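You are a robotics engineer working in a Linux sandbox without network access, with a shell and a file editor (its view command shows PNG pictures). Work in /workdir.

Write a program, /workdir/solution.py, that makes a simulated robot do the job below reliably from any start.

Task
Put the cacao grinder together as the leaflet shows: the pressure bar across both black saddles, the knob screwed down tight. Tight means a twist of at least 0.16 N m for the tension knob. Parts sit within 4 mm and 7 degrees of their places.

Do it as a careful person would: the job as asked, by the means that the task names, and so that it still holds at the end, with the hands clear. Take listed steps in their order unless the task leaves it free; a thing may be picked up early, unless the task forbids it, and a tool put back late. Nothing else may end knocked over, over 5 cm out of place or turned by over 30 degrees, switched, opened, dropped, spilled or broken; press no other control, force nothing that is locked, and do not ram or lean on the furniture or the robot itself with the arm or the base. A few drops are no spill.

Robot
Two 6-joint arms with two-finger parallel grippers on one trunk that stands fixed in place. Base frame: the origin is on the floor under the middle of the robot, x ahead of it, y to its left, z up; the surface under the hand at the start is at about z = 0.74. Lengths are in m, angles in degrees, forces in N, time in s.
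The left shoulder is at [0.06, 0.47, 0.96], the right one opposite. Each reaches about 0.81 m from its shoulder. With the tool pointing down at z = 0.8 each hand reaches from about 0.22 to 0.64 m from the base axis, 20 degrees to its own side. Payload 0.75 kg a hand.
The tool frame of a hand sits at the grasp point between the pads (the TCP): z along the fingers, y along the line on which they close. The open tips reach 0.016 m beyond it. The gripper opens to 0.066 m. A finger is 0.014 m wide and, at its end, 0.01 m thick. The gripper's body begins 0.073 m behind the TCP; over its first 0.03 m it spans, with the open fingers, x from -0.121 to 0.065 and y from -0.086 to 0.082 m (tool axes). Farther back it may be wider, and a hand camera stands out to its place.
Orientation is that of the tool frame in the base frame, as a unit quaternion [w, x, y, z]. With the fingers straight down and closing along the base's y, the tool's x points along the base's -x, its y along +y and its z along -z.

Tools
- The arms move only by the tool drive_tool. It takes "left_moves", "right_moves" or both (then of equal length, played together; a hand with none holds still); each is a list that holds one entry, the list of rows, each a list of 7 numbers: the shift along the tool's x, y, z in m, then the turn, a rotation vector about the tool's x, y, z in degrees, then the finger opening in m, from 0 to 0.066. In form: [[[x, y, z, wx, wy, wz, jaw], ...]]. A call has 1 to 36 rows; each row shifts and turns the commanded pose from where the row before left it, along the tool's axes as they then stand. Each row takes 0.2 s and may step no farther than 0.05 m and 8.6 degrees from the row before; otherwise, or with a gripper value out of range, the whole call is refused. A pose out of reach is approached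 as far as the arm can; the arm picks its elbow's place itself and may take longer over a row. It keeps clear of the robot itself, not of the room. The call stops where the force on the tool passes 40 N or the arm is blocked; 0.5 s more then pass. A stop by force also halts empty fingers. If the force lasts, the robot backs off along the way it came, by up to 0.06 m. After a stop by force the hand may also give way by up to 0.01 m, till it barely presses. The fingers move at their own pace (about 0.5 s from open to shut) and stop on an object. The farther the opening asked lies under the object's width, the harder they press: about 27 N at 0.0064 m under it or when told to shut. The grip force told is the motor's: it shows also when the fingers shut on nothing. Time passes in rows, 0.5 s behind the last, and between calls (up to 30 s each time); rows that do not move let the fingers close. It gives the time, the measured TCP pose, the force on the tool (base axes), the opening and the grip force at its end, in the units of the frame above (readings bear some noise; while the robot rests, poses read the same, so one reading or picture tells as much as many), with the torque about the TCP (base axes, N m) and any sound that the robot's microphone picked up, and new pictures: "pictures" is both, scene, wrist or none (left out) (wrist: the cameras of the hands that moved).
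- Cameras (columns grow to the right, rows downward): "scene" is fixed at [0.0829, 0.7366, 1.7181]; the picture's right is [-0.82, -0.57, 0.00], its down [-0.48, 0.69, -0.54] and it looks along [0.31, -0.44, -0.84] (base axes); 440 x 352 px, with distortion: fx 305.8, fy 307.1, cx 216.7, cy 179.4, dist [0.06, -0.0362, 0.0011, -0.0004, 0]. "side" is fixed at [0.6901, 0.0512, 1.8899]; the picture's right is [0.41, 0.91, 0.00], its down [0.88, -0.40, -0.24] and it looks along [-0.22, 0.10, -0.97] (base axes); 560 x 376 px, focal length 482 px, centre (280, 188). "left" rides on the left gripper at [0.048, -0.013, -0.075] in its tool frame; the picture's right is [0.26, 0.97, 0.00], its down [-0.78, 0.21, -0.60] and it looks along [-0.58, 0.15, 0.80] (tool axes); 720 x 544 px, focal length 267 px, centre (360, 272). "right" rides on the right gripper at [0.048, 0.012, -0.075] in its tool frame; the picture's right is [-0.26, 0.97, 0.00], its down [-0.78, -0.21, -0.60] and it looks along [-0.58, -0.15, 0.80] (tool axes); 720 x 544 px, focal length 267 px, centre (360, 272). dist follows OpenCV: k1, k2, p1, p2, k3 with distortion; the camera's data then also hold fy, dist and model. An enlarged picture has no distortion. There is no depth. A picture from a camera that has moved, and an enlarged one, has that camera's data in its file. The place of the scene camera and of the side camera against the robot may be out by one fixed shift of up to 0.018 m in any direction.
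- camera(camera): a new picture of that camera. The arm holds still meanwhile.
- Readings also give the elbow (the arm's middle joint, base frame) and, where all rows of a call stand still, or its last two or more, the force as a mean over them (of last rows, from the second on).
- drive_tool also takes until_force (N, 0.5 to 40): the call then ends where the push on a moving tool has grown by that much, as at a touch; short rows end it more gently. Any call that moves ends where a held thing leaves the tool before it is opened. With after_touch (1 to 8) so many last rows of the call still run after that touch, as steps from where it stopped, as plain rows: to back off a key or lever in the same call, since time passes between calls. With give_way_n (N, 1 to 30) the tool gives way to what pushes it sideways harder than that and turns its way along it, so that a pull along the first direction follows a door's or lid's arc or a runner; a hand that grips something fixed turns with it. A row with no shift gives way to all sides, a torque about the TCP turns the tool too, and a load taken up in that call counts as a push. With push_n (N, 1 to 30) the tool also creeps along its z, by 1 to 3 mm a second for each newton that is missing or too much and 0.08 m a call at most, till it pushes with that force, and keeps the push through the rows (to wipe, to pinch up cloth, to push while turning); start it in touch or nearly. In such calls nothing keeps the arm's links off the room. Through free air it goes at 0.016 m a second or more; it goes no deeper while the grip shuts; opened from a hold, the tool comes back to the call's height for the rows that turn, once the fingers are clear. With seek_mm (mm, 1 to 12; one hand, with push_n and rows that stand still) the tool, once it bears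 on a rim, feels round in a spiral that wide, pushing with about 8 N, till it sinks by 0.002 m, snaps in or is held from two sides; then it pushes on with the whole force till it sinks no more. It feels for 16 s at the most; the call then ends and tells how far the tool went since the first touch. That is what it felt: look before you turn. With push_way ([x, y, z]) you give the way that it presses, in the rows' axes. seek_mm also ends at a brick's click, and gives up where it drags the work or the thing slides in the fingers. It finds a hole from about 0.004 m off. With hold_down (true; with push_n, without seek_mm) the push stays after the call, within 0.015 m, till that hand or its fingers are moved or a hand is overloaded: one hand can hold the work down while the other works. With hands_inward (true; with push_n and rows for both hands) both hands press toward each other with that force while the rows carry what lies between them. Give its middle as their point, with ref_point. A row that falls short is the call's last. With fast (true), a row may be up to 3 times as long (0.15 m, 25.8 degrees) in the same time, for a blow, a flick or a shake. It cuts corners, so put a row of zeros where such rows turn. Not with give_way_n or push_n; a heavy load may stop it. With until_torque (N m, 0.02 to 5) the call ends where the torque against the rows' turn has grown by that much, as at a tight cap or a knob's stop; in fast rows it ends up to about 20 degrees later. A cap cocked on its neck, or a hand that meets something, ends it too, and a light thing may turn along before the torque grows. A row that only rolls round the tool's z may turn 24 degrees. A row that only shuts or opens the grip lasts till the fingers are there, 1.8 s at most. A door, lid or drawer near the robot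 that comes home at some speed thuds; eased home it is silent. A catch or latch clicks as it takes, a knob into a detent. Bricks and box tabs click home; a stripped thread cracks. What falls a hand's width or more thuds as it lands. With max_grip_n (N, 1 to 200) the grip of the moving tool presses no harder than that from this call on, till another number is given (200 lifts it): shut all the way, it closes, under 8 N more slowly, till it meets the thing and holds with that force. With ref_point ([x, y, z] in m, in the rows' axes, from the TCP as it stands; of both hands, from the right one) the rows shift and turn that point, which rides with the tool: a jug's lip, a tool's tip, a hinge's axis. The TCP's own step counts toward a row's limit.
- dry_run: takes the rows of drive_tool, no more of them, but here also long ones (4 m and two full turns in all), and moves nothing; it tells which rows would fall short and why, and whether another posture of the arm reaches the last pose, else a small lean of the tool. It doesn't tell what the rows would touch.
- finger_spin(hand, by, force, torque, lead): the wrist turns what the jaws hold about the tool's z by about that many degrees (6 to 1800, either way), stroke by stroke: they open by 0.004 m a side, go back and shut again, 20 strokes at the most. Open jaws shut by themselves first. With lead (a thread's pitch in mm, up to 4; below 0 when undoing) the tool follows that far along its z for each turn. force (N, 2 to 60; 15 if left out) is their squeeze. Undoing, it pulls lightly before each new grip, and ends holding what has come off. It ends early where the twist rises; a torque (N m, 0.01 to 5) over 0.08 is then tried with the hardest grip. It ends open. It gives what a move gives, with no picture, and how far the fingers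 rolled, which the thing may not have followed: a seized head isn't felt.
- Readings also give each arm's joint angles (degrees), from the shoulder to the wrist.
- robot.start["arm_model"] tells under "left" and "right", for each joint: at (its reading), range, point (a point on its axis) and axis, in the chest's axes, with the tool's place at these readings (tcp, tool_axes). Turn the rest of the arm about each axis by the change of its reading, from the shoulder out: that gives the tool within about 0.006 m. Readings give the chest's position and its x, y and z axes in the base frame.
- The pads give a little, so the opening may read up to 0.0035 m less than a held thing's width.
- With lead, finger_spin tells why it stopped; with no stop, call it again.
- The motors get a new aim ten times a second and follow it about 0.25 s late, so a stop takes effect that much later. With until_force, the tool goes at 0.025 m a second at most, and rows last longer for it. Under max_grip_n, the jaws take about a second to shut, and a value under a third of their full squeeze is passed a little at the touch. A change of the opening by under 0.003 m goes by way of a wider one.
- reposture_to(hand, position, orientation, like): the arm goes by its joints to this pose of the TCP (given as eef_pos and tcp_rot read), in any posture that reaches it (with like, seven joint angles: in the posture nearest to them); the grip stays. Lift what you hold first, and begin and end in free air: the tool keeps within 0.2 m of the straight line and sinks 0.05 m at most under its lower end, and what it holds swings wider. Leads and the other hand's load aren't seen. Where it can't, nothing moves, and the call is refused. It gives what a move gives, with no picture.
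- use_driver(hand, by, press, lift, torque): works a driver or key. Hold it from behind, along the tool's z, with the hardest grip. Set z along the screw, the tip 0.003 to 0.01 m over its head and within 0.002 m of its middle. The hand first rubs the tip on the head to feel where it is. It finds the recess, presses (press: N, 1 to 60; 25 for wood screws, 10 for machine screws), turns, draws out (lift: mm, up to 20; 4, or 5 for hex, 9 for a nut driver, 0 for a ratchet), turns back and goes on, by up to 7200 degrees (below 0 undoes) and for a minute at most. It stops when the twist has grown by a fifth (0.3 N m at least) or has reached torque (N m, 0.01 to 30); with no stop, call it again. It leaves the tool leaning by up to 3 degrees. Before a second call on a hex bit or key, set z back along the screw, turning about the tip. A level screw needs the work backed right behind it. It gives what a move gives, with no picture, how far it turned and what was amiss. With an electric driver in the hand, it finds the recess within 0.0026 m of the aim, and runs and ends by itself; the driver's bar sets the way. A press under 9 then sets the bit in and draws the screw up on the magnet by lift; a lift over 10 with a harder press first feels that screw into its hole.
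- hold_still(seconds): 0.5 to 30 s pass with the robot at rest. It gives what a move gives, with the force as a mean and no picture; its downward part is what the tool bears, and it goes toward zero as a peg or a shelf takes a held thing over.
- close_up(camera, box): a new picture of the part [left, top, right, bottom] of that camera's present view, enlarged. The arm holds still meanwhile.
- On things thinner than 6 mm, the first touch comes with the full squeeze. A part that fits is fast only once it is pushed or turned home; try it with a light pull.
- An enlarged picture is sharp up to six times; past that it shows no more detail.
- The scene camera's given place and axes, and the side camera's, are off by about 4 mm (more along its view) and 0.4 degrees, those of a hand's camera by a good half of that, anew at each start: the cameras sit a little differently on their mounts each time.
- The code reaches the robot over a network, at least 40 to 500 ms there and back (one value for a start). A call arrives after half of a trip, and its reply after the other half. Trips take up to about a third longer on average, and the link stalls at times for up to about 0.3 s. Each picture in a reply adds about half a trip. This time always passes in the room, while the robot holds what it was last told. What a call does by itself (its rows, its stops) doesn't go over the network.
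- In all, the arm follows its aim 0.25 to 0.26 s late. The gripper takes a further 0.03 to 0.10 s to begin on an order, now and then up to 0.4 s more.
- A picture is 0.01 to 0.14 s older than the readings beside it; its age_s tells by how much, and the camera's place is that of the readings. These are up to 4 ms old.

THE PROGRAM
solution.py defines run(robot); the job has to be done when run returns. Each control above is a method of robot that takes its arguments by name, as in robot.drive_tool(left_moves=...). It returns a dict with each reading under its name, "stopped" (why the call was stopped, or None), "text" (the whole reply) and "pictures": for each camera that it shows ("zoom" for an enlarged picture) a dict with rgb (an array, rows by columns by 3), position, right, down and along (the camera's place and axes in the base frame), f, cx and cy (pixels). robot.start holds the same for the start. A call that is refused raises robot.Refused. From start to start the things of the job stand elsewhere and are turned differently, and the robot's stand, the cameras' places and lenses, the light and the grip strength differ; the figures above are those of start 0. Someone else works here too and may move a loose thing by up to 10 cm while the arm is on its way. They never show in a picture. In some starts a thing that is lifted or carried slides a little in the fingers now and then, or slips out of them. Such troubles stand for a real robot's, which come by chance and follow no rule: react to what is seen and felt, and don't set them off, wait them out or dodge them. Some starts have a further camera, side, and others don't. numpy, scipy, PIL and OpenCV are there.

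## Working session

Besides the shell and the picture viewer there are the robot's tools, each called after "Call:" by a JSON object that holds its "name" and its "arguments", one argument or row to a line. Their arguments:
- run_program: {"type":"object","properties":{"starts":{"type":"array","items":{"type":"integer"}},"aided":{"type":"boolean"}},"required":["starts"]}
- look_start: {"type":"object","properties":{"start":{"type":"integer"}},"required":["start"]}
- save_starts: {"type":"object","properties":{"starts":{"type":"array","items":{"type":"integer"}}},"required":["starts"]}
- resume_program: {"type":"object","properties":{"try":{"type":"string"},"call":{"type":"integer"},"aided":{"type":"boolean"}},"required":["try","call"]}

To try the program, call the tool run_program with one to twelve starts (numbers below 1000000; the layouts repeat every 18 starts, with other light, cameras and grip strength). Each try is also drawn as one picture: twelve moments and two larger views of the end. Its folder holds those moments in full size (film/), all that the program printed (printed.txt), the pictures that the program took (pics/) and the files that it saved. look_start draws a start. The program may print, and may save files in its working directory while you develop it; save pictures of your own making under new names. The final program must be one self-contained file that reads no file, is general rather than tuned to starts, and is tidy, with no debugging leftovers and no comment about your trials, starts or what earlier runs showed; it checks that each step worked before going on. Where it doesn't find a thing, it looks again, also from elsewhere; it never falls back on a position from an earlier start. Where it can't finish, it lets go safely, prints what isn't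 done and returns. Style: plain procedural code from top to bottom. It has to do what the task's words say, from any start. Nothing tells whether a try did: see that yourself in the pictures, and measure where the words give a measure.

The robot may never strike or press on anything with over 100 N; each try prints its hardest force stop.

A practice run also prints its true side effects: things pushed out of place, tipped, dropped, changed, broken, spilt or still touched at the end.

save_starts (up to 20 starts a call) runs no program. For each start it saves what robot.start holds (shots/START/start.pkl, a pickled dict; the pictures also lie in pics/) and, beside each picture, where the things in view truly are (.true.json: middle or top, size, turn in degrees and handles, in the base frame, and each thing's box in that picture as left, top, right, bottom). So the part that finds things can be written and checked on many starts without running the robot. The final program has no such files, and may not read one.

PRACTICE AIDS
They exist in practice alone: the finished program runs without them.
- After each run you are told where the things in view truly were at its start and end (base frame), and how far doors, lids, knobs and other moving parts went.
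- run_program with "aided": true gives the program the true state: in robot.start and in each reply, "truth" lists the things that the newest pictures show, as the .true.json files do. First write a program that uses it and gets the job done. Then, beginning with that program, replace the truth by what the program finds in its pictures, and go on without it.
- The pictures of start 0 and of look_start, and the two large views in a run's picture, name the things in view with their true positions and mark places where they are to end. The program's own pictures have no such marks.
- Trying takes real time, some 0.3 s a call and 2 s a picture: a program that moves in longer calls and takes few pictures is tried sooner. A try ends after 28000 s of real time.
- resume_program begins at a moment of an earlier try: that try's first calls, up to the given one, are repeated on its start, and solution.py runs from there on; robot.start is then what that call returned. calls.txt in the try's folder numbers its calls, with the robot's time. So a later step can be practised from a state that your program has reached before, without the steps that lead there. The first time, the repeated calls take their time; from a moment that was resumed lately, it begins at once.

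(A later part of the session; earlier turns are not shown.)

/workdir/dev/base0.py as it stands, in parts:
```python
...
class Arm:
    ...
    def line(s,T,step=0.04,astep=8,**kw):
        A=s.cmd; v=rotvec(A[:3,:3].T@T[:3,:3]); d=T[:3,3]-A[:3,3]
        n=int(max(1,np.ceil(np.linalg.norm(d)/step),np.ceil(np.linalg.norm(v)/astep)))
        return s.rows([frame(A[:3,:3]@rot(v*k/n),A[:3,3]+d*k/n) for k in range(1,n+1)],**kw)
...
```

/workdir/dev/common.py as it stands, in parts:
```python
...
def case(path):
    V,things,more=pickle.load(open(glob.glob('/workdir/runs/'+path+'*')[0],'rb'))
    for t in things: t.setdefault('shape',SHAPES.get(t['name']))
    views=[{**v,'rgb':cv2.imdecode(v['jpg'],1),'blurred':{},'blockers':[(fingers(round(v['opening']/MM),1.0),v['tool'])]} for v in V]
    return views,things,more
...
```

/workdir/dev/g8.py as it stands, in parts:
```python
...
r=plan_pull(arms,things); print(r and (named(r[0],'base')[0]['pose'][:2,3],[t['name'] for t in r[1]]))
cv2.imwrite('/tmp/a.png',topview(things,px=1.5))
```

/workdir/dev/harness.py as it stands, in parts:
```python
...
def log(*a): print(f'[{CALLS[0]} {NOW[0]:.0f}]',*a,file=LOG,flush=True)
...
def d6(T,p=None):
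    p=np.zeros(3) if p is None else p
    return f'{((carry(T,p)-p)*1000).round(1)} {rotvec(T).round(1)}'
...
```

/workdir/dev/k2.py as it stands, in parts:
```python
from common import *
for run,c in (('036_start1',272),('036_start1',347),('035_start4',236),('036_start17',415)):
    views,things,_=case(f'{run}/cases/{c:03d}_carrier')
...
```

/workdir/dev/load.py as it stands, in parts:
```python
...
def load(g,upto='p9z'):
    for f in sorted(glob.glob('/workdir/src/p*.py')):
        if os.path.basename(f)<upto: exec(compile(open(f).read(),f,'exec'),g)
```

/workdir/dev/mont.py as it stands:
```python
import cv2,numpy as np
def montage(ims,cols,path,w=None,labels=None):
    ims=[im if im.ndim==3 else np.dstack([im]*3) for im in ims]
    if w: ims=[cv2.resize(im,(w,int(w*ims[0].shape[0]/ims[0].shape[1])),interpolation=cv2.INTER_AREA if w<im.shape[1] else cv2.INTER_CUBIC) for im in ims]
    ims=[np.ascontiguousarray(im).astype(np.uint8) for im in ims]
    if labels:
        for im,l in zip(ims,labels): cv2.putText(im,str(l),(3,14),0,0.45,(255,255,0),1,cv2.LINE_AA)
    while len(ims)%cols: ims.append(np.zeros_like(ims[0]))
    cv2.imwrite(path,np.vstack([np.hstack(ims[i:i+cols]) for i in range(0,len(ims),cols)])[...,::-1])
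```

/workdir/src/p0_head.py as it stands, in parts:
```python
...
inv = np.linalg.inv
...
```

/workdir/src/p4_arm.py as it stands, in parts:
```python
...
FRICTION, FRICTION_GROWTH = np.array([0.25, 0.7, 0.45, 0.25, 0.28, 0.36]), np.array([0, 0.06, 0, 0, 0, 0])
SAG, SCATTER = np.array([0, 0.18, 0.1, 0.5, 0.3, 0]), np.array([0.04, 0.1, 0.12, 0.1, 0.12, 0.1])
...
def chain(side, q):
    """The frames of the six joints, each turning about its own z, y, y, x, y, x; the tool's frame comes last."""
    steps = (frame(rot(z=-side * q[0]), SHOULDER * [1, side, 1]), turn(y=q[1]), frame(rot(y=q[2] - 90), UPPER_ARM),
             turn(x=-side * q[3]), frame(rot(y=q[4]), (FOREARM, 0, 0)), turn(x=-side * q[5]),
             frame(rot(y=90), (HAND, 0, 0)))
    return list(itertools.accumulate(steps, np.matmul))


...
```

```bash
cd /workdir; grep -n "" runs/037_start10/log.txt | sed -n '/CHECKPOINT.*step.: 1}/,$p' | cut -d: -f2- | cut -c1-190 | head -70; echo; sed -n '/CHECKPOINT/,/PULL/p' runs/037_start3/log.txt | cut -c1-190 | head -30
```

```text
[197 467] CHECKPOINT 197 {'step': 1}
[197 467] PLAN ring left 4.0 final tilt 42 38 w 32 from [430. -28. 758.] to [460. 130. 889.] cpu 292
[199 482]   travel left True [ 0.7 -3.3  2.4] [-0.5 -0.1  0.2] q [ 67.  55.  55. -45.  62. -89.]
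[200 482]   lying ring [0.4 1.1 1.7] [-1.2  4.6 -0.5] vs flat [ 0.1 -0.   1.5] [-0. -0. -0.] 0.9
[201 485]    vert z 787.7 [-0.  -6.6  9.8] F [-5.9, 10.9, 3.7] w 40.3 lag [-0.2 -0.5 -0.3 -0.5 -0.4  0.4]
[203 487]   settle [-0.  -6.6  9.8] -> [-1.5 -0.1 -0.2] [0.3 0.1 0.1] 2
[204 489]    vert z 772.7 [-0.1 -4.4  3.6] F [-8.4, 16.4, 4.2] w 40.3 lag [-0.1 -0.9  0.4 -0.7 -0.8  0.8]
[208 494]   settle [-0.1 -4.4  4.6] -> [-1.2 -2.1  1.2] [0.2 0.2 0.2] 4
[209 495]   jaw 0 0.1 21.4
[210 497]   jaw 41.0 41.2 0.1
[211 499]    vert z 829.1 [0.1 2.8 3.1] F [-0.5, 3.7, -5.3] w 41.2 lag [ 0.2 -2.4 -1.1 -0.3 -0.1 -0.2]
[211 499]  pick missed
[213 510]   travel left True [ 3.  -1.3 -1.2] [ 0.2  0.2 -0.3] q [  0. -21. 104.  -0.  97.   0.]
[214 513]   travel right True [-2.3 -2.8  5.4] [ 0.1 -0.4 -0.2] q [ 30.  15.  97.  31.  58. -17.]
[216 513]   look_at [430. -27. 754.] 120 2
[217 518]   travel right True [ 0.2 -0.4 -1.7] [0.1 0.3 0. ] q [ -0. -22. 105.   0.  97.  -0.]
[218 523]   travel left True [-0.6  2.   3.3] [-0.3 -0.3 -0. ] q [49. 33. 58. 11. 77. 78.]
[220 523]   look_at [430. -27. 754.] 120 2
[220 523] FOUND ['ring [647   4] 0.74'] missing []
[220 523] TROUBLE ring missed  [628, 1, 758, 0, -50.0]
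[221 530]   travel left True [-2.8 -0.9 -2.2] [-0.  -0.1 -0.2] q [33. 41. 53. 16. 59. 89.]
[223 530]   look_at [647.   4. 754.] 120 2
[224 536]   travel left True [ 0.6 -1.3 -1.4] [-0.1  0.   0.4] q [  0. -22. 105.   0.  97.   1.]
[225 541]   travel right True [-1.6 -2.4  8.3] [-0.  -0.5  0.2] q [ 32.  49.  35.  14.  71. 148.]
[227 541]   look_at [647.   4. 754.] 120 2
[227 541] FOUND ['ring [633   5] 0.68'] missing []
[228 546]   travel right True [ 1.6 -2.2 -6.5] [-0.4  0.4  0. ] q [ 33.  47.  42.  14.  67. 148.]
[230 546]   look_at [633.   5. 754.] 120 2
[231 552]   travel right True [ 3.1 -2.2 -1.4] [-0.  -0.1 -0.1] q [ -1. -22. 104.  -0.  97.  -0.]
[232 557]   travel left True [0.4 1.3 1.5] [0.1 0.2 0.6] q [34. 38. 58. 16. 58. 90.]
[234 557]   look_at [633.   5. 754.] 120 2
[234 557] FOUND ['ring [633   5] 0.68'] missing []
[235 565]   travel left True [-1.  -0.8  4.5] [-0.1 -0.2  0.1] q [ 33.  44.  45.  15.  64. 151.]
[237 565]   look_at [633.   5. 754.] 120 2
[238 571]   travel left True [ 3.9 -1.7  2.2] [ 0.  -0.1  0. ] q [  0. -21. 104.  -0.  98.   0.]
[239 576]   travel right True [-3.  -1.1 10.2] [ 0.1 -0.6  0.3] q [33. 39. 54. 15. 61. 87.]
[241 576]   look_at [633.   5. 754.] 120 2
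[241 576] FOUND ['ring [633   5] 0.65'] missing []
[241 576] GAVE UP ring
[242 583]   travel right True [ 3.3 -3.4 -0.3] [ 0.1  0.1 -0.2] q [ -1. -21. 104.   0.  97.  -1.]
[242 583] END cpu 313 rss 638

[77 89] CHECKPOINT 77 {'step': -1}
[77 89] PLAN ring left 6.2 relay tilt 0 0 w 32 from [332. 175. 758.] to [573. 536. 758.] cpu 141
[78 125]   travel left True [-0.8 -0.4  2.1] [-0.3 -0.2  0.2] q [  47.   21.  108.   -1.   54. -136.]
[79 125]   lying ring [0.8 0.2 1.5] [0.  0.  1.6] vs flat [-0.1 -0.   1.5] [0. 0. 0.] 0.83
[80 127]    vert z 789.4 [-1.9 -0.5  0.8] F [2.5, -1.7, 4.8] w 41.1 lag [-0.2  0.2 -0.3 -0.  -0.2 -0.3]
[81 128]   settle [-1.9 -0.5  0.8] -> [-1.6  0.1  0.1] [-0.   0.1  0. ] 1
[82 130]    vert z 774.4 [-2.1 -0.1 -1.2] F [-1.0, 1.3, 4.8] w 41.1 lag [-0.1 -0.1 -0.1 -0.  -0.4 -0.2]
[86 134]   settle [-2.1 -0.1 -0.2] -> [-1.7  0.2 -0.5] [-0.1  0.6 -0.1] 4
[87 135]   jaw 0 0.0 13.1
[88 137]   jaw 41.0 40.7 0.2
[89 139]    vert z 831.9 [-3.4 -0.5 -0.9] F [-1.1, 0.8, -7.0] w 40.7 lag [-0.3 -2.  -0.9 -0.1 -0.  -0.3]
[89 139]  pick missed
[91 143]   travel left True [-1.1 -1.2 -4. ] [ 0.4  0.4 -0.1] q [  59.    3.  105.  -15.   69. -118.]
[93 143]   look_at [333. 175. 754.] 120 2
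[94 147]   travel left True [-0.1 -2.4 -0.3] [ 0.2  0.4 -0.1] q [  28.  -21.  138.   23.   43. -110.]
[96 147]   look_at [333. 175. 754.] 120 2
[96 147] FOUND ['ring [312 227] 0.74'] missing []
[96 147] TROUBLE ring missed  [305, 232, 758, 0, 102.0]
[96 147] PULL [-38.97 -22.5    0.  ] 45
[139 278] CHECKPOINT 139 {'step': 0}
[139 278] PLAN drum left 2.2 final tilt -30 -30 w 32 from [491. 387. 790.] to [440. 145. 869.] cpu 214
[140 311]   travel left True [-1.6 -1.5 -1.1] [ 0.1  0.1 -0. ] q [  -3.   26.   98.   33.   66. -114.]
[141 311]   lying drum [ 0.6 -0.1  0.3] [-0.  -0.   4.5] vs flat [-0.   0.   0.3] [ 0.  0. -0.] 0.75
[142 313]    vert z 824.8 [-2.1 -1.3  0.7] F [2.8, 0.4, 3.4] w 41.1 lag [-0.1  0.2 -0.1  0.6 -0.1 -0.4]
[144 315]   settle [-2.1 -1.3  0.7] -> [-0.5  0.1 -0.2] [-0.2 -0.2  0.1] 2
[145 317]    vert z 809.8 [-2.3 -2.4 -1.6] F [-0.5, 0.2, 3.8] w 41.1 lag [-0.1 -0.2 -0.   0.4 -0.4 -0.2]
[146 318]   settle [-2.3 -2.4 -0.6] -> [ 0.   0.3 -0.5] [-0.5 -0.1  0. ] 1
[147 319]   jaw 0 32.1 22.2
[147 319]  pick None
[150 328]   refit drum [-0.3  0.4 -2.1] [ 0.5 -0.3  0. ] 0.85
```

```bash
cd /workdir; sed -n '/CHECKPOINT.*step.: 10}/,$p' runs/037_start1/log.txt | grep -v "   vert" | cut -c1-190 | head -90
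```

```text
[455 878] CHECKPOINT 455 {'step': 10}
[455 878] PLAN seat left 4.0 final tilt -22 -22 w 26 from [659. 241. 758.] to [466. 178. 923.] cpu 337
[456 887]   travel left True [ 1.1 -3.2  2.6] [-0.1  0.2 -0.1] q [23. 54. 49. -7. 58.  7.]
[457 887]   lying seat [1.6 0.1 0.1] [ 0.  -0.   0.7] vs flat [0.  0.  0.1] [-0.  0.  0.] 0.83
[460 892]   settle [ 0.5 -3.1  4.9] -> [ 0.9 -0.1  3.2] [0.5 0.6 0.2] 2
[465 899]   settle [ 0.7 -1.3  1.7] -> [ 2.9 -1.7  3.1] [ 0.2 -0.7 -0.2] 4
[466 900]   jaw 0 0.1 26.1
[467 901]   jaw 35.0 34.9 0.1
[468 904]  pick missed
[469 904]   lying seat [-19.4   1.1  -0.2] [0.  0.  1.3] vs flat [-0.  -0.  -0.2] [0. 0. 0.] 0.89
[469 904] TROUBLE seat missed  [633, 247, 758, 0, -101.0]
[469 904] PLAN seat left 4.7 final tilt 30 30 w 26 from [641. 242. 758.] to [466. 178. 923.] cpu 342
[470 914]   travel left True [-0.2 -1.7  1.6] [ 0.1 -0.3  0.5] q [ 14.  53.  55.  27.  62. 106.]
[471 914]   lying seat [-0.1 -1.3  1.1] [ 0.  -0.  13.6] vs flat [-0.   0.   1.1] [ 0. -0.  0.] 0.78
[472 916]   settle [-0.2 -1.4  0.7] -> [-0.2 -1.4  0.7] [-0.1 -0.   0.1] 0
[474 918]   settle [ 0.9 -1.2  1.5] -> [ 0.4 -0.4  0.4] [ 0.3 -0.1 -0.1] 1
[475 919]   jaw 0 24.7 33.0
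[476 922]  pick None
[477 926]   travel left True [ 0.6 -2.3 -3.1] [ 0.   0.2 -0.3] q [25. 23. 76. 27. 78. 94.]
[478 926]   refit seat [-0.4 -0.5 -0. ] [-0.4  0.5 -0. ] 0.86
[478 926]   hold change (tool axes) [0.4 0.3 0.3] [-0.4  0.5 -0.2] True
[479 926]   carrier base [-0.2 -1.   0.8] [-0.1 -0.1  0.1] True
[479 926]  over None
[484 935]   settle [-0.7 -0.2  1.1] -> [ 0.7 -0.4  2.7] [ 0.3 -0.4  0.2] 3
[490 941]   lower [-0.2 -0.6  0.4 -0.1 -0.1 -0. ] F [3.6, 0.7, 6.9]
[491 943]   jaw 35.0 34.8 0.0
[493 946]   jaw 66.0 65.7 0.0
[494 946]   refit seat [ 0.  -0.4 -1.1] [ 0.1  1.6 -0. ] 0.92
[494 946]  is_seated True
[494 946] DONE seat  seated [459, 180, 922, 4, -129.0]
[494 946] CHECKPOINT 494 {'step': 11}
[494 946] PLAN spring left 1.8 final tilt 7 7 w 18 from [316. 111. 764.] to [466. 177. 937.] cpu 347
[496 958]   travel left True [-0.5  0.9 -0.2] [ 0.2  0.2 -0.2] q [ 59.  27.  98. -12.  58. -99.]
[497 958]   lying spring [ 1.1 -2.   0. ] [  0.   -0.  -16.7] vs flat [0. 0. 0.] [-0. -0.  0.] 0.6
[498 960]   settle [-0.8  0.8  1.1] -> [-0.8  0.8  1.1] [ 0.1  0.1 -0.1] 0
[500 962]   settle [0.4 0.5 1.5] -> [-0.7 -0.5  0.1] [-0.1  0.1  0.1] 1
[501 964]   jaw 0 16.9 33.4
[502 966]  pick None
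[503 974]   travel left True [ 0.8 -2.   1.1] [ 0.  -0.4 -0.1] q [ 34.  38.  46.   2. 105.  36.]
[504 974]   refit spring [-0.8 -0.1  2.6] [ 1.  -3.6  0.1] 0.66
[504 974]   hold change (tool axes) [ 0.8  0.  -2.6] [-0.6 -3.7 -0.1] True
[505 974]   carrier base [ 0.1  0.2 -0.6] [-0. -0. -0.] True
[505 974]  over None
[510 982]   settle [-0.1 -0.8  0.3] -> [ 0.8 -0.9  4.6] [-0.3 -0.6 -1.5] 3
[516 992]   lower [-1.  -0.2  1.4  0.   0.1  0. ] F [6.1, -3.5, 7.0]
[517 993]   jaw 27.4 27.1 0.1
[519 996]   jaw 66.0 66.1 0.0
[520 996]   refit spring [-0.1 -0.1 -0.4] [-1.3  3.   0.6] 0.71
[520 996]  is_seated True
[520 996] DONE spring  seated [459, 180, 936, 3, 175.0]
[520 996] CHECKPOINT 520 {'step': 12}
[521 1001]   travel left True [-0.  -1.6 -3. ] [ 0.4  0.1 -0.3] q [17. 35. 64. 20. 63. 65.]
[523 1001]   look_at [680. 154. 754.] 120 2
[524 1005]   travel left True [ 2.3 -1.7 -1.7] [-0.1 -0.2 -0.2] q [  0. -22. 105.   0.  97.   0.]
[525 1010]   travel right True [ 0.3 -1.1  5.1] [ 0.1 -0.  -0.1] q [42. 57. 37. 16. 45. 92.]
[527 1010]   look_at [680. 154. 754.] 120 2
[527 1010] FOUND ['seat [680 153] 0.57'] missing []
[528 1017]   travel right True [ 2.8  0.3 -1. ] [-0.4  0.1 -0.4] q [  0. -22. 104.  -0.  97.   1.]
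[529 1021]   travel left True [-0.3  0.6  1.5] [ 0.1 -0.2 -0. ] q [17. 46. 57. 22. 59.  3.]
[531 1021]   look_at [680. 153. 750.] 26 2
[532 1027]   travel left True [ 0.2 -1.  -1.6] [ 0.4 -0.4 -0.3] q [  17.   51.   48.   20.   64. -114.]
[534 1027]   look_at [680. 153. 750.] 26 2
[534 1027] INSPECT [680. 153. 740.] ['seat'] -> [('seat', array([681., 152., 744.]), np.float64(0.66))]
[535 1035]   travel left True [-0.7 -0.8  0.6] [ 0.  0. -0.] q [  38.   40.   53.  -23.   66. -141.]
[537 1035]   look_at [681. 152. 754.] 120 2
[538 1041]   travel left True [-2.7 -3.1 -0.4] [-0.3 -0.  -0. ] q [  14.   43.   51.   21.   69. -116.]
[540 1041]   look_at [681. 152. 754.] 120 2
[540 1041] FOUND ['seat [681 154] 0.82'] missing []
[541 1049]   travel left True [-0.5 -2.  -1.6] [0.2 0.5 0.1] q [  38.   41.   53.  -23.   67. -141.]
[543 1049]   look_at [681. 154. 754.] 120 2
[544 1053]   travel left True [ 0.  -2.4  5.9] [ 0.3 -0.7 -0.2] q [  14.   43.   50.   20.   70. -116.]
[546 1053]   look_at [681. 154. 754.] 120 2
[546 1053] FOUND ['seat [680 154] 0.80'] missing []
[546 1053] GAVE UP seat
[547 1060]   travel left True [ 2.9 -3.9  0.3] [ 0.1 -0.2 -0.2] q [  1. -22. 104.  -0.  97.   1.]
[547 1060] END cpu 363 rss 548
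```

```bash
cd /workdir/dev; cat > m1.py <<'E'
from common import *
import matplotlib; matplotlib.use('Agg')
E
python m1.py 2>&1 | tail -1; cat > m1.py <<'E'
from common import *
def moves(d):
    f=open(d+'/moves.pkl','rb'); M=[]
    while True:
        try: M.append(pickle.load(f))
        except EOFError: return M
if __name__=='__main__':
  for d in sorted(glob.glob('/workdir/runs/03[67]*')):
    M=[m for m in moves(d) if m['hand']=='left' and m['load']<0.05 and not {'lower','stroke','pull_base'}&set(m['stack'])]
    if len(M)<50: continue
    out=[]
    for j in range(6):
        mv=[m for m in M if (m['q'][j]-m['before'][j])*m['way'][j]>0.15]
        y=np.array([m['aim'][j]-m['q'][j] for m in mv]); w=np.array([m['way'][j] for m in mv]); t=np.array([m['torque'][j] for m in mv])
        A=np.column_stack([w,np.ones_like(w)]+([t,w*np.abs(t)] if j==1 else [t] if j in(2,3,4) else []))
        W=np.ones(len(y))
        for _ in range(5):
            c=np.linalg.lstsq(A*W[:,None],y*W,rcond=None)[0]; r=y-A@c; W=1/np.sqrt(1+(r/0.15)**2)
        used=np.array([m['aim'][j]-m['q'][j]-m['lead'][j] for m in mv])
        out.append(f'{c.round(2)} r{np.percentile(abs(r),80):.2f}/{np.percentile(abs(used),80):.2f}')
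    print(d[-10:],len(M),' '.join(out))
E
python m1.py
```

```text
ModuleNotFoundError: No module named 'matplotlib'
036_start1 212 [ 0.15 -0.02] r0.14/0.22 [ 0.85 -0.45 -0.11  0.06] r0.24/0.30 [ 0.43  0.42 -0.32] r0.56/0.48 [ 0.12 -0.02 -0.83] r0.26/0.30 [ 0.17 -0.04 -0.23] r0.32/0.36 [0.19 0.02] r0.31/0.38
36_start17 236 [0.18 0.01] r0.16/0.24 [ 0.63 -0.04 -0.21  0.08] r0.52/0.52 [ 0.4  -0.69  0.2 ] r1.34/0.90 [ 0.18 -0.1  -0.81] r0.26/0.24 [ 0.24 -0.24  0.71] r0.71/0.56 [0.21 0.06] r0.37/0.33
036_start5 214 [0.15 0.02] r0.12/0.17 [ 0.4  -0.24 -0.15  0.1 ] r0.34/0.27 [ 0.38  0.38 -0.37] r0.69/0.48 [ 0.15  0.09 -0.03] r0.39/0.52 [ 0.18  0.28 -1.21] r0.55/0.37 [0.16 0.03] r0.77/0.87
036_start9 200 [0.17 0.  ] r0.16/0.20 [ 0.43 -0.35 -0.17  0.11] r0.28/0.33 [ 0.42 -0.55  0.09] r0.65/0.66 [ 0.13 -0.01 -0.83] r0.21/0.24 [ 0.3   0.02 -0.51] r0.45/0.46 [0.19 0.09] r0.36/0.31
037_start1 169 [ 0.15 -0.01] r0.14/0.15 [ 0.56 -0.33 -0.17  0.1 ] r0.29/0.31 [ 0.52  0.16 -0.08] r0.63/0.41 [ 0.15  0.04 -0.78] r0.21/0.28 [ 0.21 -0.18 -0.34] r0.47/0.47 [ 0.21 -0.06] r0.30/0.32
37_start10 59 [0.18 0.06] r0.22/0.31 [ 0.13  0.3  -0.26  0.12] r0.38/0.47 [ 0.31 -0.29  0.04] r0.69/0.83 [ 0.11 -0.07 -1.12] r0.28/0.32 [ 0.25 -0.11 -0.58] r0.36/0.50 [0.25 0.09] r0.35/0.38
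037_start2 221 [0.2  0.01] r0.20/0.39 [ 0.54  0.42 -0.25  0.09] r0.44/0.35 [ 0.4  -0.73  0.23] r1.06/0.60 [ 0.13  0.06 -0.81] r0.28/0.30 [ 0.34 -0.3   1.32] r0.68/0.46 [ 0.21 -0.01] r0.41/0.45
037_start3 226 [0.11 0.05] r0.26/0.25 [ 0.54  0.2  -0.23  0.1 ] r0.33/0.34 [ 0.39 -0.43 -0.01] r0.48/0.49 [ 0.11  0.02 -1.18] r0.46/0.39 [ 0.24 -0.01 -0.64] r0.35/0.43 [0.14 0.04] r0.39/0.41
037_start7 284 [0.17 0.03] r0.11/0.16 [ 0.61 -0.27 -0.16  0.08] r0.39/0.36 [ 0.38  0.4  -0.27] r0.63/0.52 [ 0.13 -0.09 -0.06] r0.45/0.48 [ 0.19 -0.01  0.04] r0.38/0.41 [0.14 0.06] r0.40/0.41
```

```bash
cd /workdir/dev; cat > m2.py <<'E'
from m1 import *
ims=[]
for d in ('036_start17','037_start2','036_start5'):
    M=[m for m in moves('/workdir/runs/'+d) if m['hand']=='left' and m['load']<0.05 and not {'lower','stroke','pull_base'}&set(m['stack'])]
    row=[]
    for j,x in ((2,'call'),(2,'q'),(4,'call'),(4,'q'),(5,'call')):
        im=np.full((220,280,3),255,np.uint8); cv2.line(im,(0,110),(280,110),(200,200,200))
        for m in M:
            if (m['q'][j]-m['before'][j])*m['way'][j]>0.15:
                X_=m['call']/700 if x=='call' else m['q'][j]/140
                cv2.circle(im,(int(X_*280),int(110-(m['aim'][j]-m['q'][j])*45)),2,(0,0,255) if m['way'][j]>0 else (255,0,0),-1)
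        cv2.putText(im,f'{d[-7:]} j{j} {x}',(3,12),0,.4,(0,0,0)); cv2.rectangle(im,(0,0),(279,219),(0,0,0)); row.append(im)
    ims.append(np.hstack(row))
cv2.imwrite('/tmp/a.png',np.vstack(ims))
E
python m2.py
```

```text
(no output)
```

View /tmp/a.png

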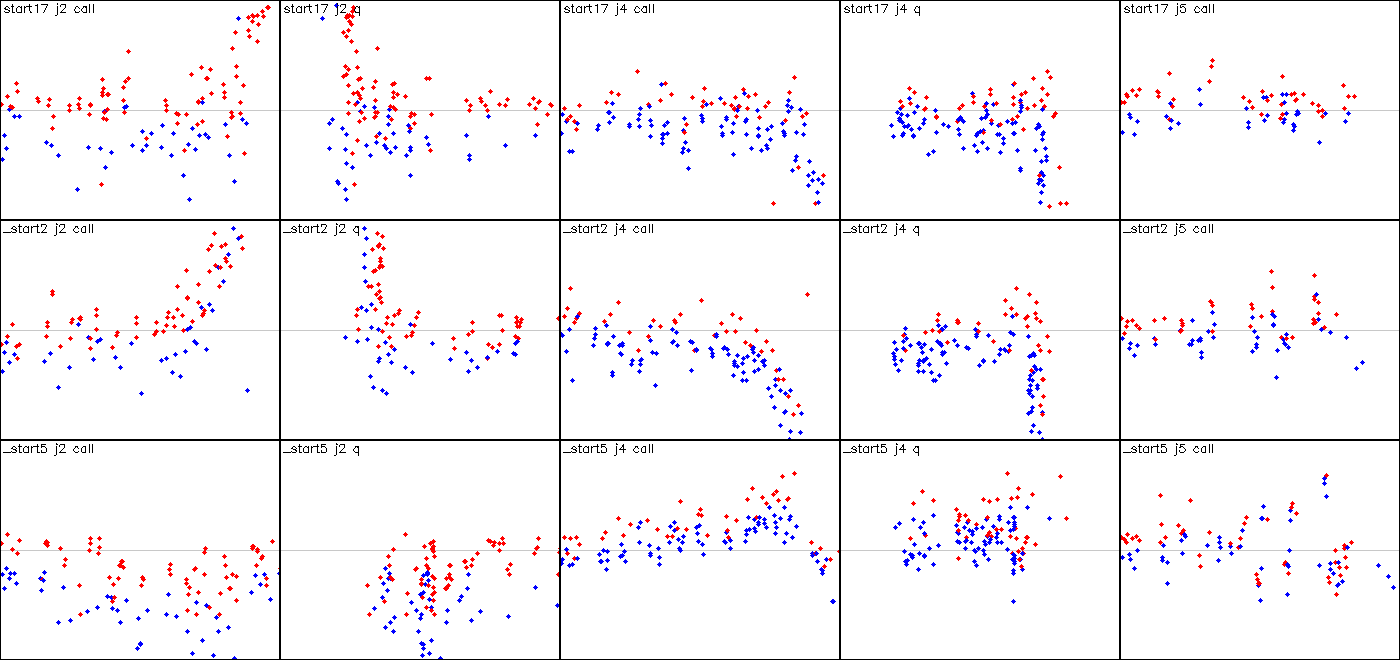

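```bash
cd /workdir/dev; cat > m3.py <<'E'
from m1 import *
M=[m for m in moves('/workdir/runs/037_start2') if m['hand']=='left' and m['load']<0.05]
for m in M:
    if 'travel' in m['stack'][:3]:
        base=m['way']*(FRICTION*0.8+FRICTION_GROWTH*np.abs(m['torque']))-SAG*m['torque']
        T=chain(1,m['aim']-base)[-1]; N=chain(1,m['q'])[-1]
        print(m['call'],(m['aim']-m['q']-base).round(1),d6(T@inv(N),N[:3,3]),m['q'].round())
E
python m3.py | cut -c1-130 | awk 'NR%2==0'
```

```text
81 [ 0.1 -0.7  0.3 -0.3 -0.3  0.1] [ 0.7 -0.3  2.9] [ 0.4 -0.7 -0.3] [-19.   3. 132. -14.  38.  53.]
116 [ 0.2 -0.1 -0.3 -0.2  0.3  0.6] [ 0.9 -0.5  1.7] [ 0.2 -0.1  0.3] [   6.   15.  118.    3.   49. -160.]
149 [-0.2  0.4 -0.5  0.3 -0.1 -0.5] [ 1.6 -0.4 -1.1] [-0.   0.1 -0.2] [  53.   58.   43.  -40.   59. -111.]
199 [ 0.4  0.2  0.2 -0.3 -0.7  0.7] [ 0.4 -0.7 -1.6] [ 0.3 -0.2  0.3] [  3.  -3. 139.  16.  42. -29.]
236 [ 0.1 -0.1 -0.6  0.  -0.5  0.4] [ 2.4 -3.   4.4] [-0.7 -1.1  0.3] [ 32.  46.  38.   3.  99. -58.]
278 [ 0.3  0.7 -0.4 -0.1 -0.3  0.5] [ 0.2 -2.8 -3.4] [ 0.1 -0.   0.1] [ 49.  19. 104.   3.  59. 142.]
304 [-0.4 -0.5  0.3  0.2  0.1 -0.4] [-2.4  0.9  0.3] [-0.2 -0.1 -0.1] [  0. -22. 104.  -0.  97.   1.]
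337 [-0.2  0.1  0.1  0.3 -0.2 -0.2] [ 1.5  1.3 -0.8] [-0.3 -0.   0.3] [10. 40. 52. 48. 84. 94.]
377 [-0.  -0.   0.   0.5 -0.1 -0.5] [-0.4 -0.2 -0.3] [-0.   0.2 -0.2] [  58.   45.   75.  -38.   32. -121.]
407 [ 0.1  0.2  0.2  0.1 -0.3  0.2] [-0.6 -0.2 -2.8] [0.1 0.2 0.3] [ 51.  54.  49.  25.  70. 108.]
433 [-0.1  0.3  0.2  0.1 -0.8 -0.2] [ 1.1  0.5 -2.7] [-0.1 -0.3  0.1] [ 13.  14. 118.   3.  50. 131.]
455 [ 0.2  0.3  0.2  0.2 -0.5  0.2] [-0.4 -1.7 -2.9] [-0.1  0.   0.2] [ -3.  20. 110.   3.  53. -45.]
481 [ 0.2  0.2  0.1  0.1 -0.2  0.1] [-1.3 -1.2 -1.5] [-0.1  0.1 -0.2] [ 48.  19. 119. -41.  46. -73.]
506 [ 0.   0.1  0.3  0.2 -0.5 -0. ] [-0.8 -0.7 -2.2] [-0.2  0.1  0. ] [ 51.  48.  57.   3.  77. -95.]
535 [ 0.1 -0.6  2.2  0.1 -1.4  0.4] [-1.8 -0.7 -5.7] [-0.   0.2  0.3] [ 27.  38.  42.   3. 101. 164.]
561 [ 0.2 -1.1  2.6  0.1 -1.6 -0.1] [-3.  -1.1 -3.3] [-0.2 -0.1 -0.3] [ 27.  38.  43.   3. 101. 167.]
587 [ 0.3 -1.   3.   0.1 -2.3 -0.7] [-2.5 -2.  -6.7] [-0.2 -0.2 -0.9] [ 27.  37.  44.   3. 100. 169.]
621 [ 0.1 -0.3 -0.2 -0.1  0.1  0.2] [-0.2 -0.4  3.6] [-0.1 -0.4  0.1] [ 27.  36.  48.   3.  97. 165.]
```

```bash
cd /workdir/dev; cat > m4.py <<'E'
import re,glob,sys,collections,numpy as np
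Z=collections.defaultdict(list); S=[]
for d in sorted(sum((glob.glob(f'/workdir/runs/{r}*') for r in sys.argv[1:]),[])):
    L=open(d+'/log.txt').read()
    for m in re.finditer(r'lying (\w+) .*vs flat \[(.*?)\]',L): Z[m[1]].append(float(m[2].split()[2]))
    for m in re.finditer(r'settle \[([^\n]*?)\] -> \[([^\n]*?)\] \[[^\n]*?\] (\d)\n[^\n]*jaw 0 ',L): S.append([*map(float,m[1].split()),*map(float,m[2].split()),int(m[3])])
for k,v in Z.items(): print(k,len(v),np.percentile(v,[10,50,90]).round(1))
S=np.array(S); print(len(S),'before xy',np.percentile(np.hypot(S[:,0],S[:,1]),[50,90,99]).round(1),'z',np.percentile(S[:,2],[1,10,50,90,99]).round(1),'after xy',np.percentile(np.hypot(S[:,3],S[:,4]),[50,90,99]).round(1),'z',np.percentile(S[:,5],[1,10,50,90,99]).round(1),np.bincount(S[:,6].astype(int)))
E
python m4.py 035 036 037; sed -n '/CHECKPOINT.*step.: 3}/,/CHECKPOINT.*step.: 5}/p' ../runs/037_start7/log.txt | grep -v "   vert\|  jaw\|refit" | cut -c1-170 | head -120
```

```text
drum 15 [-0.1  0.3  1.3]
ring 13 [0.6 1.1 1.5]
cradle 21 [0.3 1.1 1.5]
runner 45 [-1.  -0.3  0.2]
saddle 41 [-1.4 -0.6  0.1]
scraper 63 [-0.7  0.2  1.2]
bar 13 [-1.2 -0.4  0.1]
seat 30 [-0.   0.4  1.5]
spring 11 [-0.5 -0.2  0. ]
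knob 11 [-0.4  1.4  1.5]
218 before xy [1.2 2.5 4. ] z [-2.  -0.3  1.2  3.   5.6] after xy [0.7 1.8 3.3] z [-2.9 -0.7 -0.   1.6  3.8] [ 25  40  30  21 102]
[238 600] CHECKPOINT 238 {'step': 3}
[238 600] PLAN runner left 0.5 final tilt -6 0 w 52 from [416.  31. 780.] to [521. 264. 868.] cpu 247
[240 614]   travel left True [1.1 1.2 1.4] [-0.2 -0.1 -0.1] q [ 49.  53.  45.   7.  84. 138.]
[241 614]   lying runner [-0.1 -0.2 -0.1] [ 0.   3.  -0.1] vs flat [ 0.   0.  -0.1] [ 0. -0.  0.] 0.47
[244 620]   settle [1.2 1.  2.5] -> [-1.  -0.4 -2.2] [ 0.  -0.   0.1] 2
[247 625]   settle [0.3 1.2 0.3] -> [ 0.4  0.4 -0.7] [ 0.1 -0.1  0.1] 2
[249 630]  pick None
[250 636]   travel left True [ 1.9 -1.1  1.2] [-0.1 -0.3 -0.2] q [23. 32. 66.  3. 79. 32.]
[251 636]   hold change (tool axes) [-0.2 -0.4 -1. ] [-0.1 -1.9  0.2] True
[252 636]   carrier cradle [ 0.6 -0.9 -0.5] [ 0.   0.  -0.1] True
[252 636]  over None
[257 646]   settle [0.9 0.2 1.1] -> [0.6 0.5 0.1] [ 0.  -0.2  0.3] 3
[263 658]   lower [ 0.3  0.3 -0.4  0.   0.1  0.2] F [10.1, -4.3, 12.9]
[267 663]  is_seated True
[267 663] DONE runner  seated [524, 260, 866, 133, -171.0]
[267 663] CHECKPOINT 267 {'step': 4}
[267 663] PLAN runner left 2.9 final tilt 10 7 w 52 from [430. 414. 780.] to [622. 279. 867.] cpu 252
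[268 671]   travel left True [-1.6 -0.4 -2. ] [-0.2  0.4  0.2] q [  5.  19. 108.  11.  58.  83.]
[269 671]   lying runner [ 1.4  0.8 -0.1] [ 0.4  3.  -0.5] vs flat [ 0.   0.  -0.1] [-0. -0. -0.] 0.51
[270 674]   settle [-0.4 -0.   1.6] -> [-0.4 -0.   1.6] [ 0.1  0.3 -0.1] 0
[273 679]   settle [ 0.6 -0.3  0.9] -> [-0.  -0.1 -0.1] [ 0.   0.4 -0.2] 2
[275 683]  pick None
[277 696]   travel left True [ 2.7 -0.2  4.5] [-0.1 -0.7  0. ] q [  19.   53.   29.   -1.   89. -152.]
[278 696]   hold change (tool axes) [ 0.1 -0.3 -0.9] [ 0.1 -1.4  0. ] True
[279 696]   carrier cradle [2.5 0.1 2.1] [-0.2 -0.7  0. ] True
[279 696]  over None
[284 708]   settle [-0.4  0.6  1.9] -> [1.4 0.4 5.2] [-0.2 -0.5  0.2] 3
[287 714]   lower [ 1.7 -0.4 38.4 -0.2 -0.6  0. ] F [17.0, -6.1, 12.4]
[289 733]   felt [11.2  1.1 34.2 -1.2 -2.4 -0.5] w 51.2
[290 735]   lower [ 3.4  0.6 33.  -0.3 -1.4  0.1] F [19.4, -6.9, 9.7]
[291 750] STOPPED drive_tool stopped in row 2 (left hand): it sank and bears again, or is held from two sides; the commanded pose is now the measured one
[292 752]   felt [-1.6 -0.8 29.2 -1.  -3.3  0.1] w 51.2
[293 755]   travel left True [ 0.6  0.3 -0.6] [-0.1 -0.3 -0.1] q [  19.   49.   36.   -2.   84. -152.]
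[294 755]   hold change (tool axes) [-1.9  0.3 -3.7] [-0.1  4.2  1. ] True
[295 755]   carrier cradle [-2.7  0.4 -1.7] [ 0.2  0.5 -0.4] True
[295 755]  over None
[295 755] EXCEPTION Traceback (most recent call last):
  File "solution.py", line 2593, in _
    try: return real(*a)
                ~~~~^^^^
  File "solution.py", line 2406, in assemble
    if not fit_part(arms, things, name):
           ~~~~~~~~^^^^^^^^^^^^^^^^^^^^
  File "solution.py", line 2470, in <lambda>
    real=globals()[name]; globals()[name]=lambda *a,**k:f(real,*a,**k)
                                                        ~^^^^^^^^^^^^^
  File "solution.py", line 2599, in _
    checkpoint(arms,things,step=len(STEPS)-len(open_steps(things))); r=real(arms,things,name)
                                                                       ~~~~^^^^^^^^^^^^^^^^^^
  File "solution.py", line 2397, in fit_part
    troubles.append(carry_out(plan, arms, things))
                    ~~~~~~~~~^^^^^^^^^^^^^^^^^^^^
  File "solution.py", line 2470, in <lambda>
    real=globals()[name]; globals()[name]=lambda *a,**k:f(real,*a,**k)
                                                        ~^^^^^^^^^^^^^
  File "solution.py", line 2530, in _
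    r=real(p,arms,things); log('DONE' if r is None else 'TROUBLE',x['name'],r or '','seated' if x.get('seated') else '',true_near(x) or ''); return r
  File "solution.py", line 2335, in carry_out
    trouble = pick_up(plan, things) or put_down(plan, things)
                                       ~~~~~~~~^^^^^^^^^^^^^^
  File "solution.py", line 2028, in put_down
    move_vertically(arm, above(arm, target, plan["lift"] + height), 0.15)
    ~~~~~~~~~~~~~~~^^^^^^^^^^^^^^^^^^^^^^^^^^^^^^^^^^^^^^^^^^^^^^^^^^^^^^
  File "solution.py", line 2470, in <lambda>
    real=globals()[name]; globals()[name]=lambda *a,**k:f(real,*a,**k)
                                                        ~^^^^^^^^^^^^^
  File "solution.py", line 2505, in _
  File "solution.py", line 1738, in move_vertically
    return follow(arm, path[1:], pace, rest, free)
  File "solution.py", line 666, in follow
    through = send(arm, aims, pace, rest, **options)
  File "solution.py", line 2470, in <lambda>
    real=globals()[name]; globals()[name]=lambda *a,**k:f(real,*a,**k)
                                                        ~^^^^^^^^^^^^^
  File "solution.py", line 2609, in _
    before=arm['q']; r=real(arm,aims,pace,rest,**k)
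                       ~~~~^^^^^^^^^^^^^^^^^^^^^^^^
  File "solution.py", line 614, in send
    arm["aim"], arm["command"] = last, poses[-1]
                                       ~~~~~^^^^
IndexError: list index out of range

[296 760] LAY DOWN
[298 772]   travel left True [1.3 0.8 0.1] [-0.1 -0.1  0.1] q [50. 55. 51.  6. 75. 49.]
[299 772]   hold change (tool axes) [ 3.6 -0.1 -5.2] [-0.2 12.4  0.1] True
[299 772]  over None
[302 781]   lower [-0.  -0.3  0.6 -0.2  0.2  0. ] F [-4.5, 6.3, 3.2]
[306 787] CHECKPOINT 306 {'step': 4}
[306 787] PLAN runner left 2.8 final tilt 8 8 w 52 from [415.  31. 780.] to [622. 279. 868.] cpu 262
[307 795]   travel left True [0.5 0.6 2.6] [-0.2 -0.1 -0. ] q [  52.   46.   59.   -3.   69. -126.]
[308 795]   lying runner [-1.5 -0.  -0.6] [-9.  -0.   0.4] vs flat [-0.   0.  -0.3] [-0. -0. -0.] 0.54
[309 798]   settle [0.7 0.2 0.8] -> [0.7 0.2 0.8] [-0.   0.1 -0.2] 0
[312 802]   settle [0.  1.2 0.9] -> [0.3 0.3 0.4] [-0.3 -0.1  0.2] 2
[314 807]  pick None
[315 812]   travel left True [ 0.9 -0.3 -0.2] [0.1 0.2 0.2] q [  19.   53.   29.   -1.   89. -152.]
[316 812]   hold change (tool axes) [-0.2 -0.1 -0.6] [-0.1 -1.7  1. ] True
[317 812]   carrier cradle [ 0.8 -0.   0.1] [ 0. -0.  0.] True
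[317 812]  over None
[320 819]   settle [ 0.8  0.2 -0.1] -> [ 0.   0.3 -1.2] [-0.2 -0.   0.1] 1
[322 824]   lower [ 1.3 -0.1 40.1 -0.3 -0.8  0.2] F [-16.2, 5.4, -1.1]
[324 843]   felt [-1.7 -0.5 34.2  0.  -1.6 -0.1] w 51.2
[325 846]   lower [ 0.5 -1.3 34.1 -0.3 -0.8  0.1] F [13.8, -6.7, 16.6]
[327 864]   felt [-1.8 -1.1 31.8 -1.  -2.1 -0.2] w 51.2
[328 869]   travel left True [-0.9 -0.5  2. ] [-0.1 -0.2 -0.1] q [  20.   49.   36.   -2.   84. -151.]
[329 869]   hold change (tool axes) [ 0.1 -0.1 -2. ] [-0.  24.6 -0.4] True
[330 869]   carrier cradle [-0.4 -0.3 -0.2] [-0. -0. -0.] True
[330 869]  over askew in the hand
[330 869] LAY DOWN
[332 887]   travel left True [-0.5  0.1  1.3] [ 0.1  0.  -0.1] q [ 49.  52.  57. -11.  60.  54.]
[333 887]   hold change (tool axes) [ 1.5  0.2 -4.1] [ 0.  -2.8  0.9] True
[333 887]  over None
[336 894]   lower [-0.   0.4  1.2  0.1  0.2  0.1] F [-9.2, 10.1, -3.6]
[340 900]   lying runner [-0.1  0.2 -1.3] [ 9.  -0.1 -1.4] vs flat [ 0. -0. -1.] [ 0.  0. -0.] 0.42
[340 900] TROUBLE runner askew in the hand  [489, 45, 780, 8, -179.0]
[340 900] PLAN runner left 2.9 final tilt 10 8 w 52 from [490.  48. 780.] to [622. 279. 868.] cpu 273
[341 909]   travel left True [-1.1 -0.7 -1. ] [ 0.2  0.  -0.1] q [  44.   52.   48.    2.   69. -137.]
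[342 909]   lying runner [-2.1 -0.1  0. ] [-3.   0.   2.2] vs flat [-0. -0.  0.] [-0. -0. -0.] 0.57
[343 912]   settle [ 0.2 -0.8  1.2] -> [ 0.2 -0.8  1.2] [ 0.2  0.  -0.1] 0
[346 916]   settle [-0.3 -0.4  2.6] -> [-0.  -0.5  0.1] [-0.3 -0.5 -0.1] 2
[348 921]  pick None
```

```bash
cd /workdir/runs/037_start7/ov; ls | grep -E "^(279|295|317|330)_"; python - <<'E'
import cv2,glob,numpy as np
F=[sorted(glob.glob(f'{c}_*carrier.jpg'))[k] for c in (279,295) for k in(0,1)]
I=[cv2.imread(f) for f in F]; cv2.imwrite('/tmp/a.png',np.vstack([np.hstack(I[:2]),np.hstack(I[2:])]))
E
```

```text
279_28_carrier.jpg
279_29_carrier.jpg
295_31_carrier.jpg
295_32_carrier.jpg
317_36_carrier.jpg
317_37_carrier.jpg
330_39_carrier.jpg
330_40_carrier.jpg
```

View /tmp/a.png

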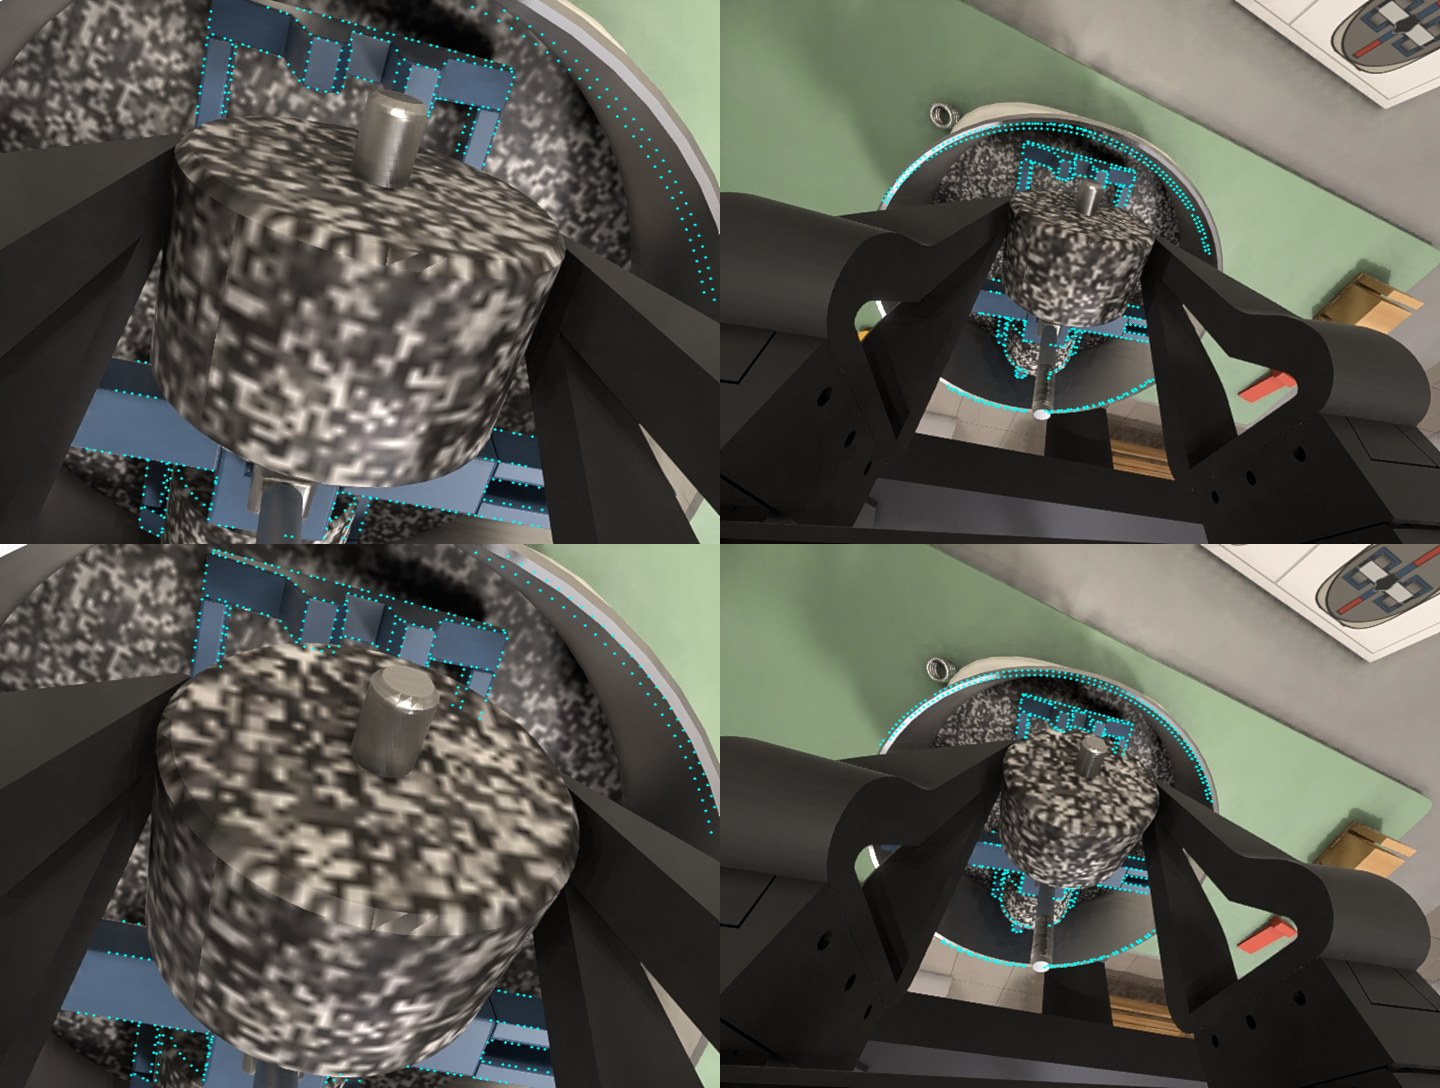

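```bash
cd /workdir; sed -n 1,40p src/p5_calib.py; cd dev; python - <<'E'
from common import *
for c in (277,278,279,295,317):
    try: V,th,_=case(f'037_start7/cases/{c}_')
    except IndexError: continue
    print(c,[v['q'].round(2) for v in V])
from m1 import moves
for m in moves('/workdir/runs/037_start7'):
    if 274<m['call']<284: print(m['call'],m['q'].round(2),(m['aim']-m['q']).round(2),m['stack'][:2])
E
sed -n 275,281p ../runs/037_start7/calls.txt | cut -c1-200
```

```text
# ---------------------------------------------------------------- looking, and calibrating the arms by what they see
# A thing is a dict with its name, shape and pose. A sighting is a thing's pose in a view's camera frame.

TABLE, BOARD_TOP = 0.740, 0.754


@functools.cache
def fingers(opening, grown):
    return model(*finger(1, opening, grown), *finger(-1, opening, grown))


def place_view(view):
    """Sets the pose of a hand camera's view from its arm's calibration."""
    view["tool"] = tool_pose(view["arm"], view["q"], view["torque"])
    view["pose"] = view["tool"] @ camera_mount(view["arm"])
    view["blockers"] = [(fingers(round(view["opening"] / MM), 1.0), view["tool"])]
    return view


def hand_view(arm, picture):
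    return place_view({**make_view(picture), "arm": arm, "q": arm["q"], "opening": arm["opening"],
                       "torque": gravity_torque(arm, arm["q"])})


def find_fingers(arm, views):
    """Corrects the camera's place in the hand by where the dark fingers stand in these pictures of one zoom."""
    shape = fingers(round(views[0]["opening"] / MM, 1), 0.0)
    tips = {**shape, "edges": shape["edges"][shape["edges"][:, 2] > -0.03]}
    bright = {**views[0], "rgb": np.sort([view["rgb"] for view in views], axis=0)[-2], "pose": arm["eye"],
              "blockers": [], "blurred": {}}
    start = slide_search(bright, [(tips, np.eye(4))], 6 * MM)[0][1]
    motion, share, _ = fit([bright], [(tips, np.eye(4))], spread(4, 0.1), 3 * MM, start=start, pivot=np.zeros(3))
    if share > 0.5:
        arm["eye"] = shift(*-motion[:3, 3]) @ arm["eye"]


def middle(thing):
    return carry(thing["pose"], thing["shape"]["middle"])
278 [array([  19.27,   52.63,   28.84,   -1.06,   89.33, -152.19])]
279 [array([  19.27,   52.63,   28.84,   -1.06,   89.33, -152.19]), array([  19.27,   52.63,   28.84,   -1.06,   89.33, -152.19])]
295 [array([  19.45,   49.23,   36.16,   -1.66,   83.76, -151.79]), array([  19.45,   49.23,   36.16,   -1.66,   83.76, -151.79])]
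317 [array([  19.33,   52.65,   29.42,   -1.07,   89.41, -152.27]), array([  19.33,   52.65,   29.42,   -1.07,   89.41, -152.27])]
275 [  4.56  18.81 107.57  10.61  58.21  82.32] [ 0.08 -2.47 -0.75 -0.01  0.2   0.22] ['follow', 'move_vertically']
277 [  19.27   52.63   28.84   -1.06   89.33 -152.19] [ 0.03 -4.01  1.81  0.16 -1.03  0.25] ['follow', 'travel']
280 [  19.4    49.21   36.92   -1.7    82.83 -151.75] [ 0.09 -3.58  0.25  0.06 -0.32  0.36] ['follow', 'move_vertically']
281 [  19.43   49.14   37.91   -1.59   82.49 -151.78] [ 0.07 -3.51  0.37 -0.06 -0.76  0.29] ['follow', 'move_vertically']
282 [  19.44   49.1    37.89   -1.59   81.72 -151.5 ] [-0.02 -1.98 -0.37  0.03 -0.14  0.26] ['correct', 'settle']
283 [  19.44   49.2    38.4    -1.61   82.2  -151.5 ] [-0.01 -2.14  0.43  0.05 -0.65  0.05] ['correct', 'settle']
275 683.0 s drive_tool
276 692.6 s drive_tool
277 696.0 s drive_tool
278 696.4 s close_up
279 697.2 s close_up
280 700.1 s drive_tool
281 703.3 s drive_tool
```

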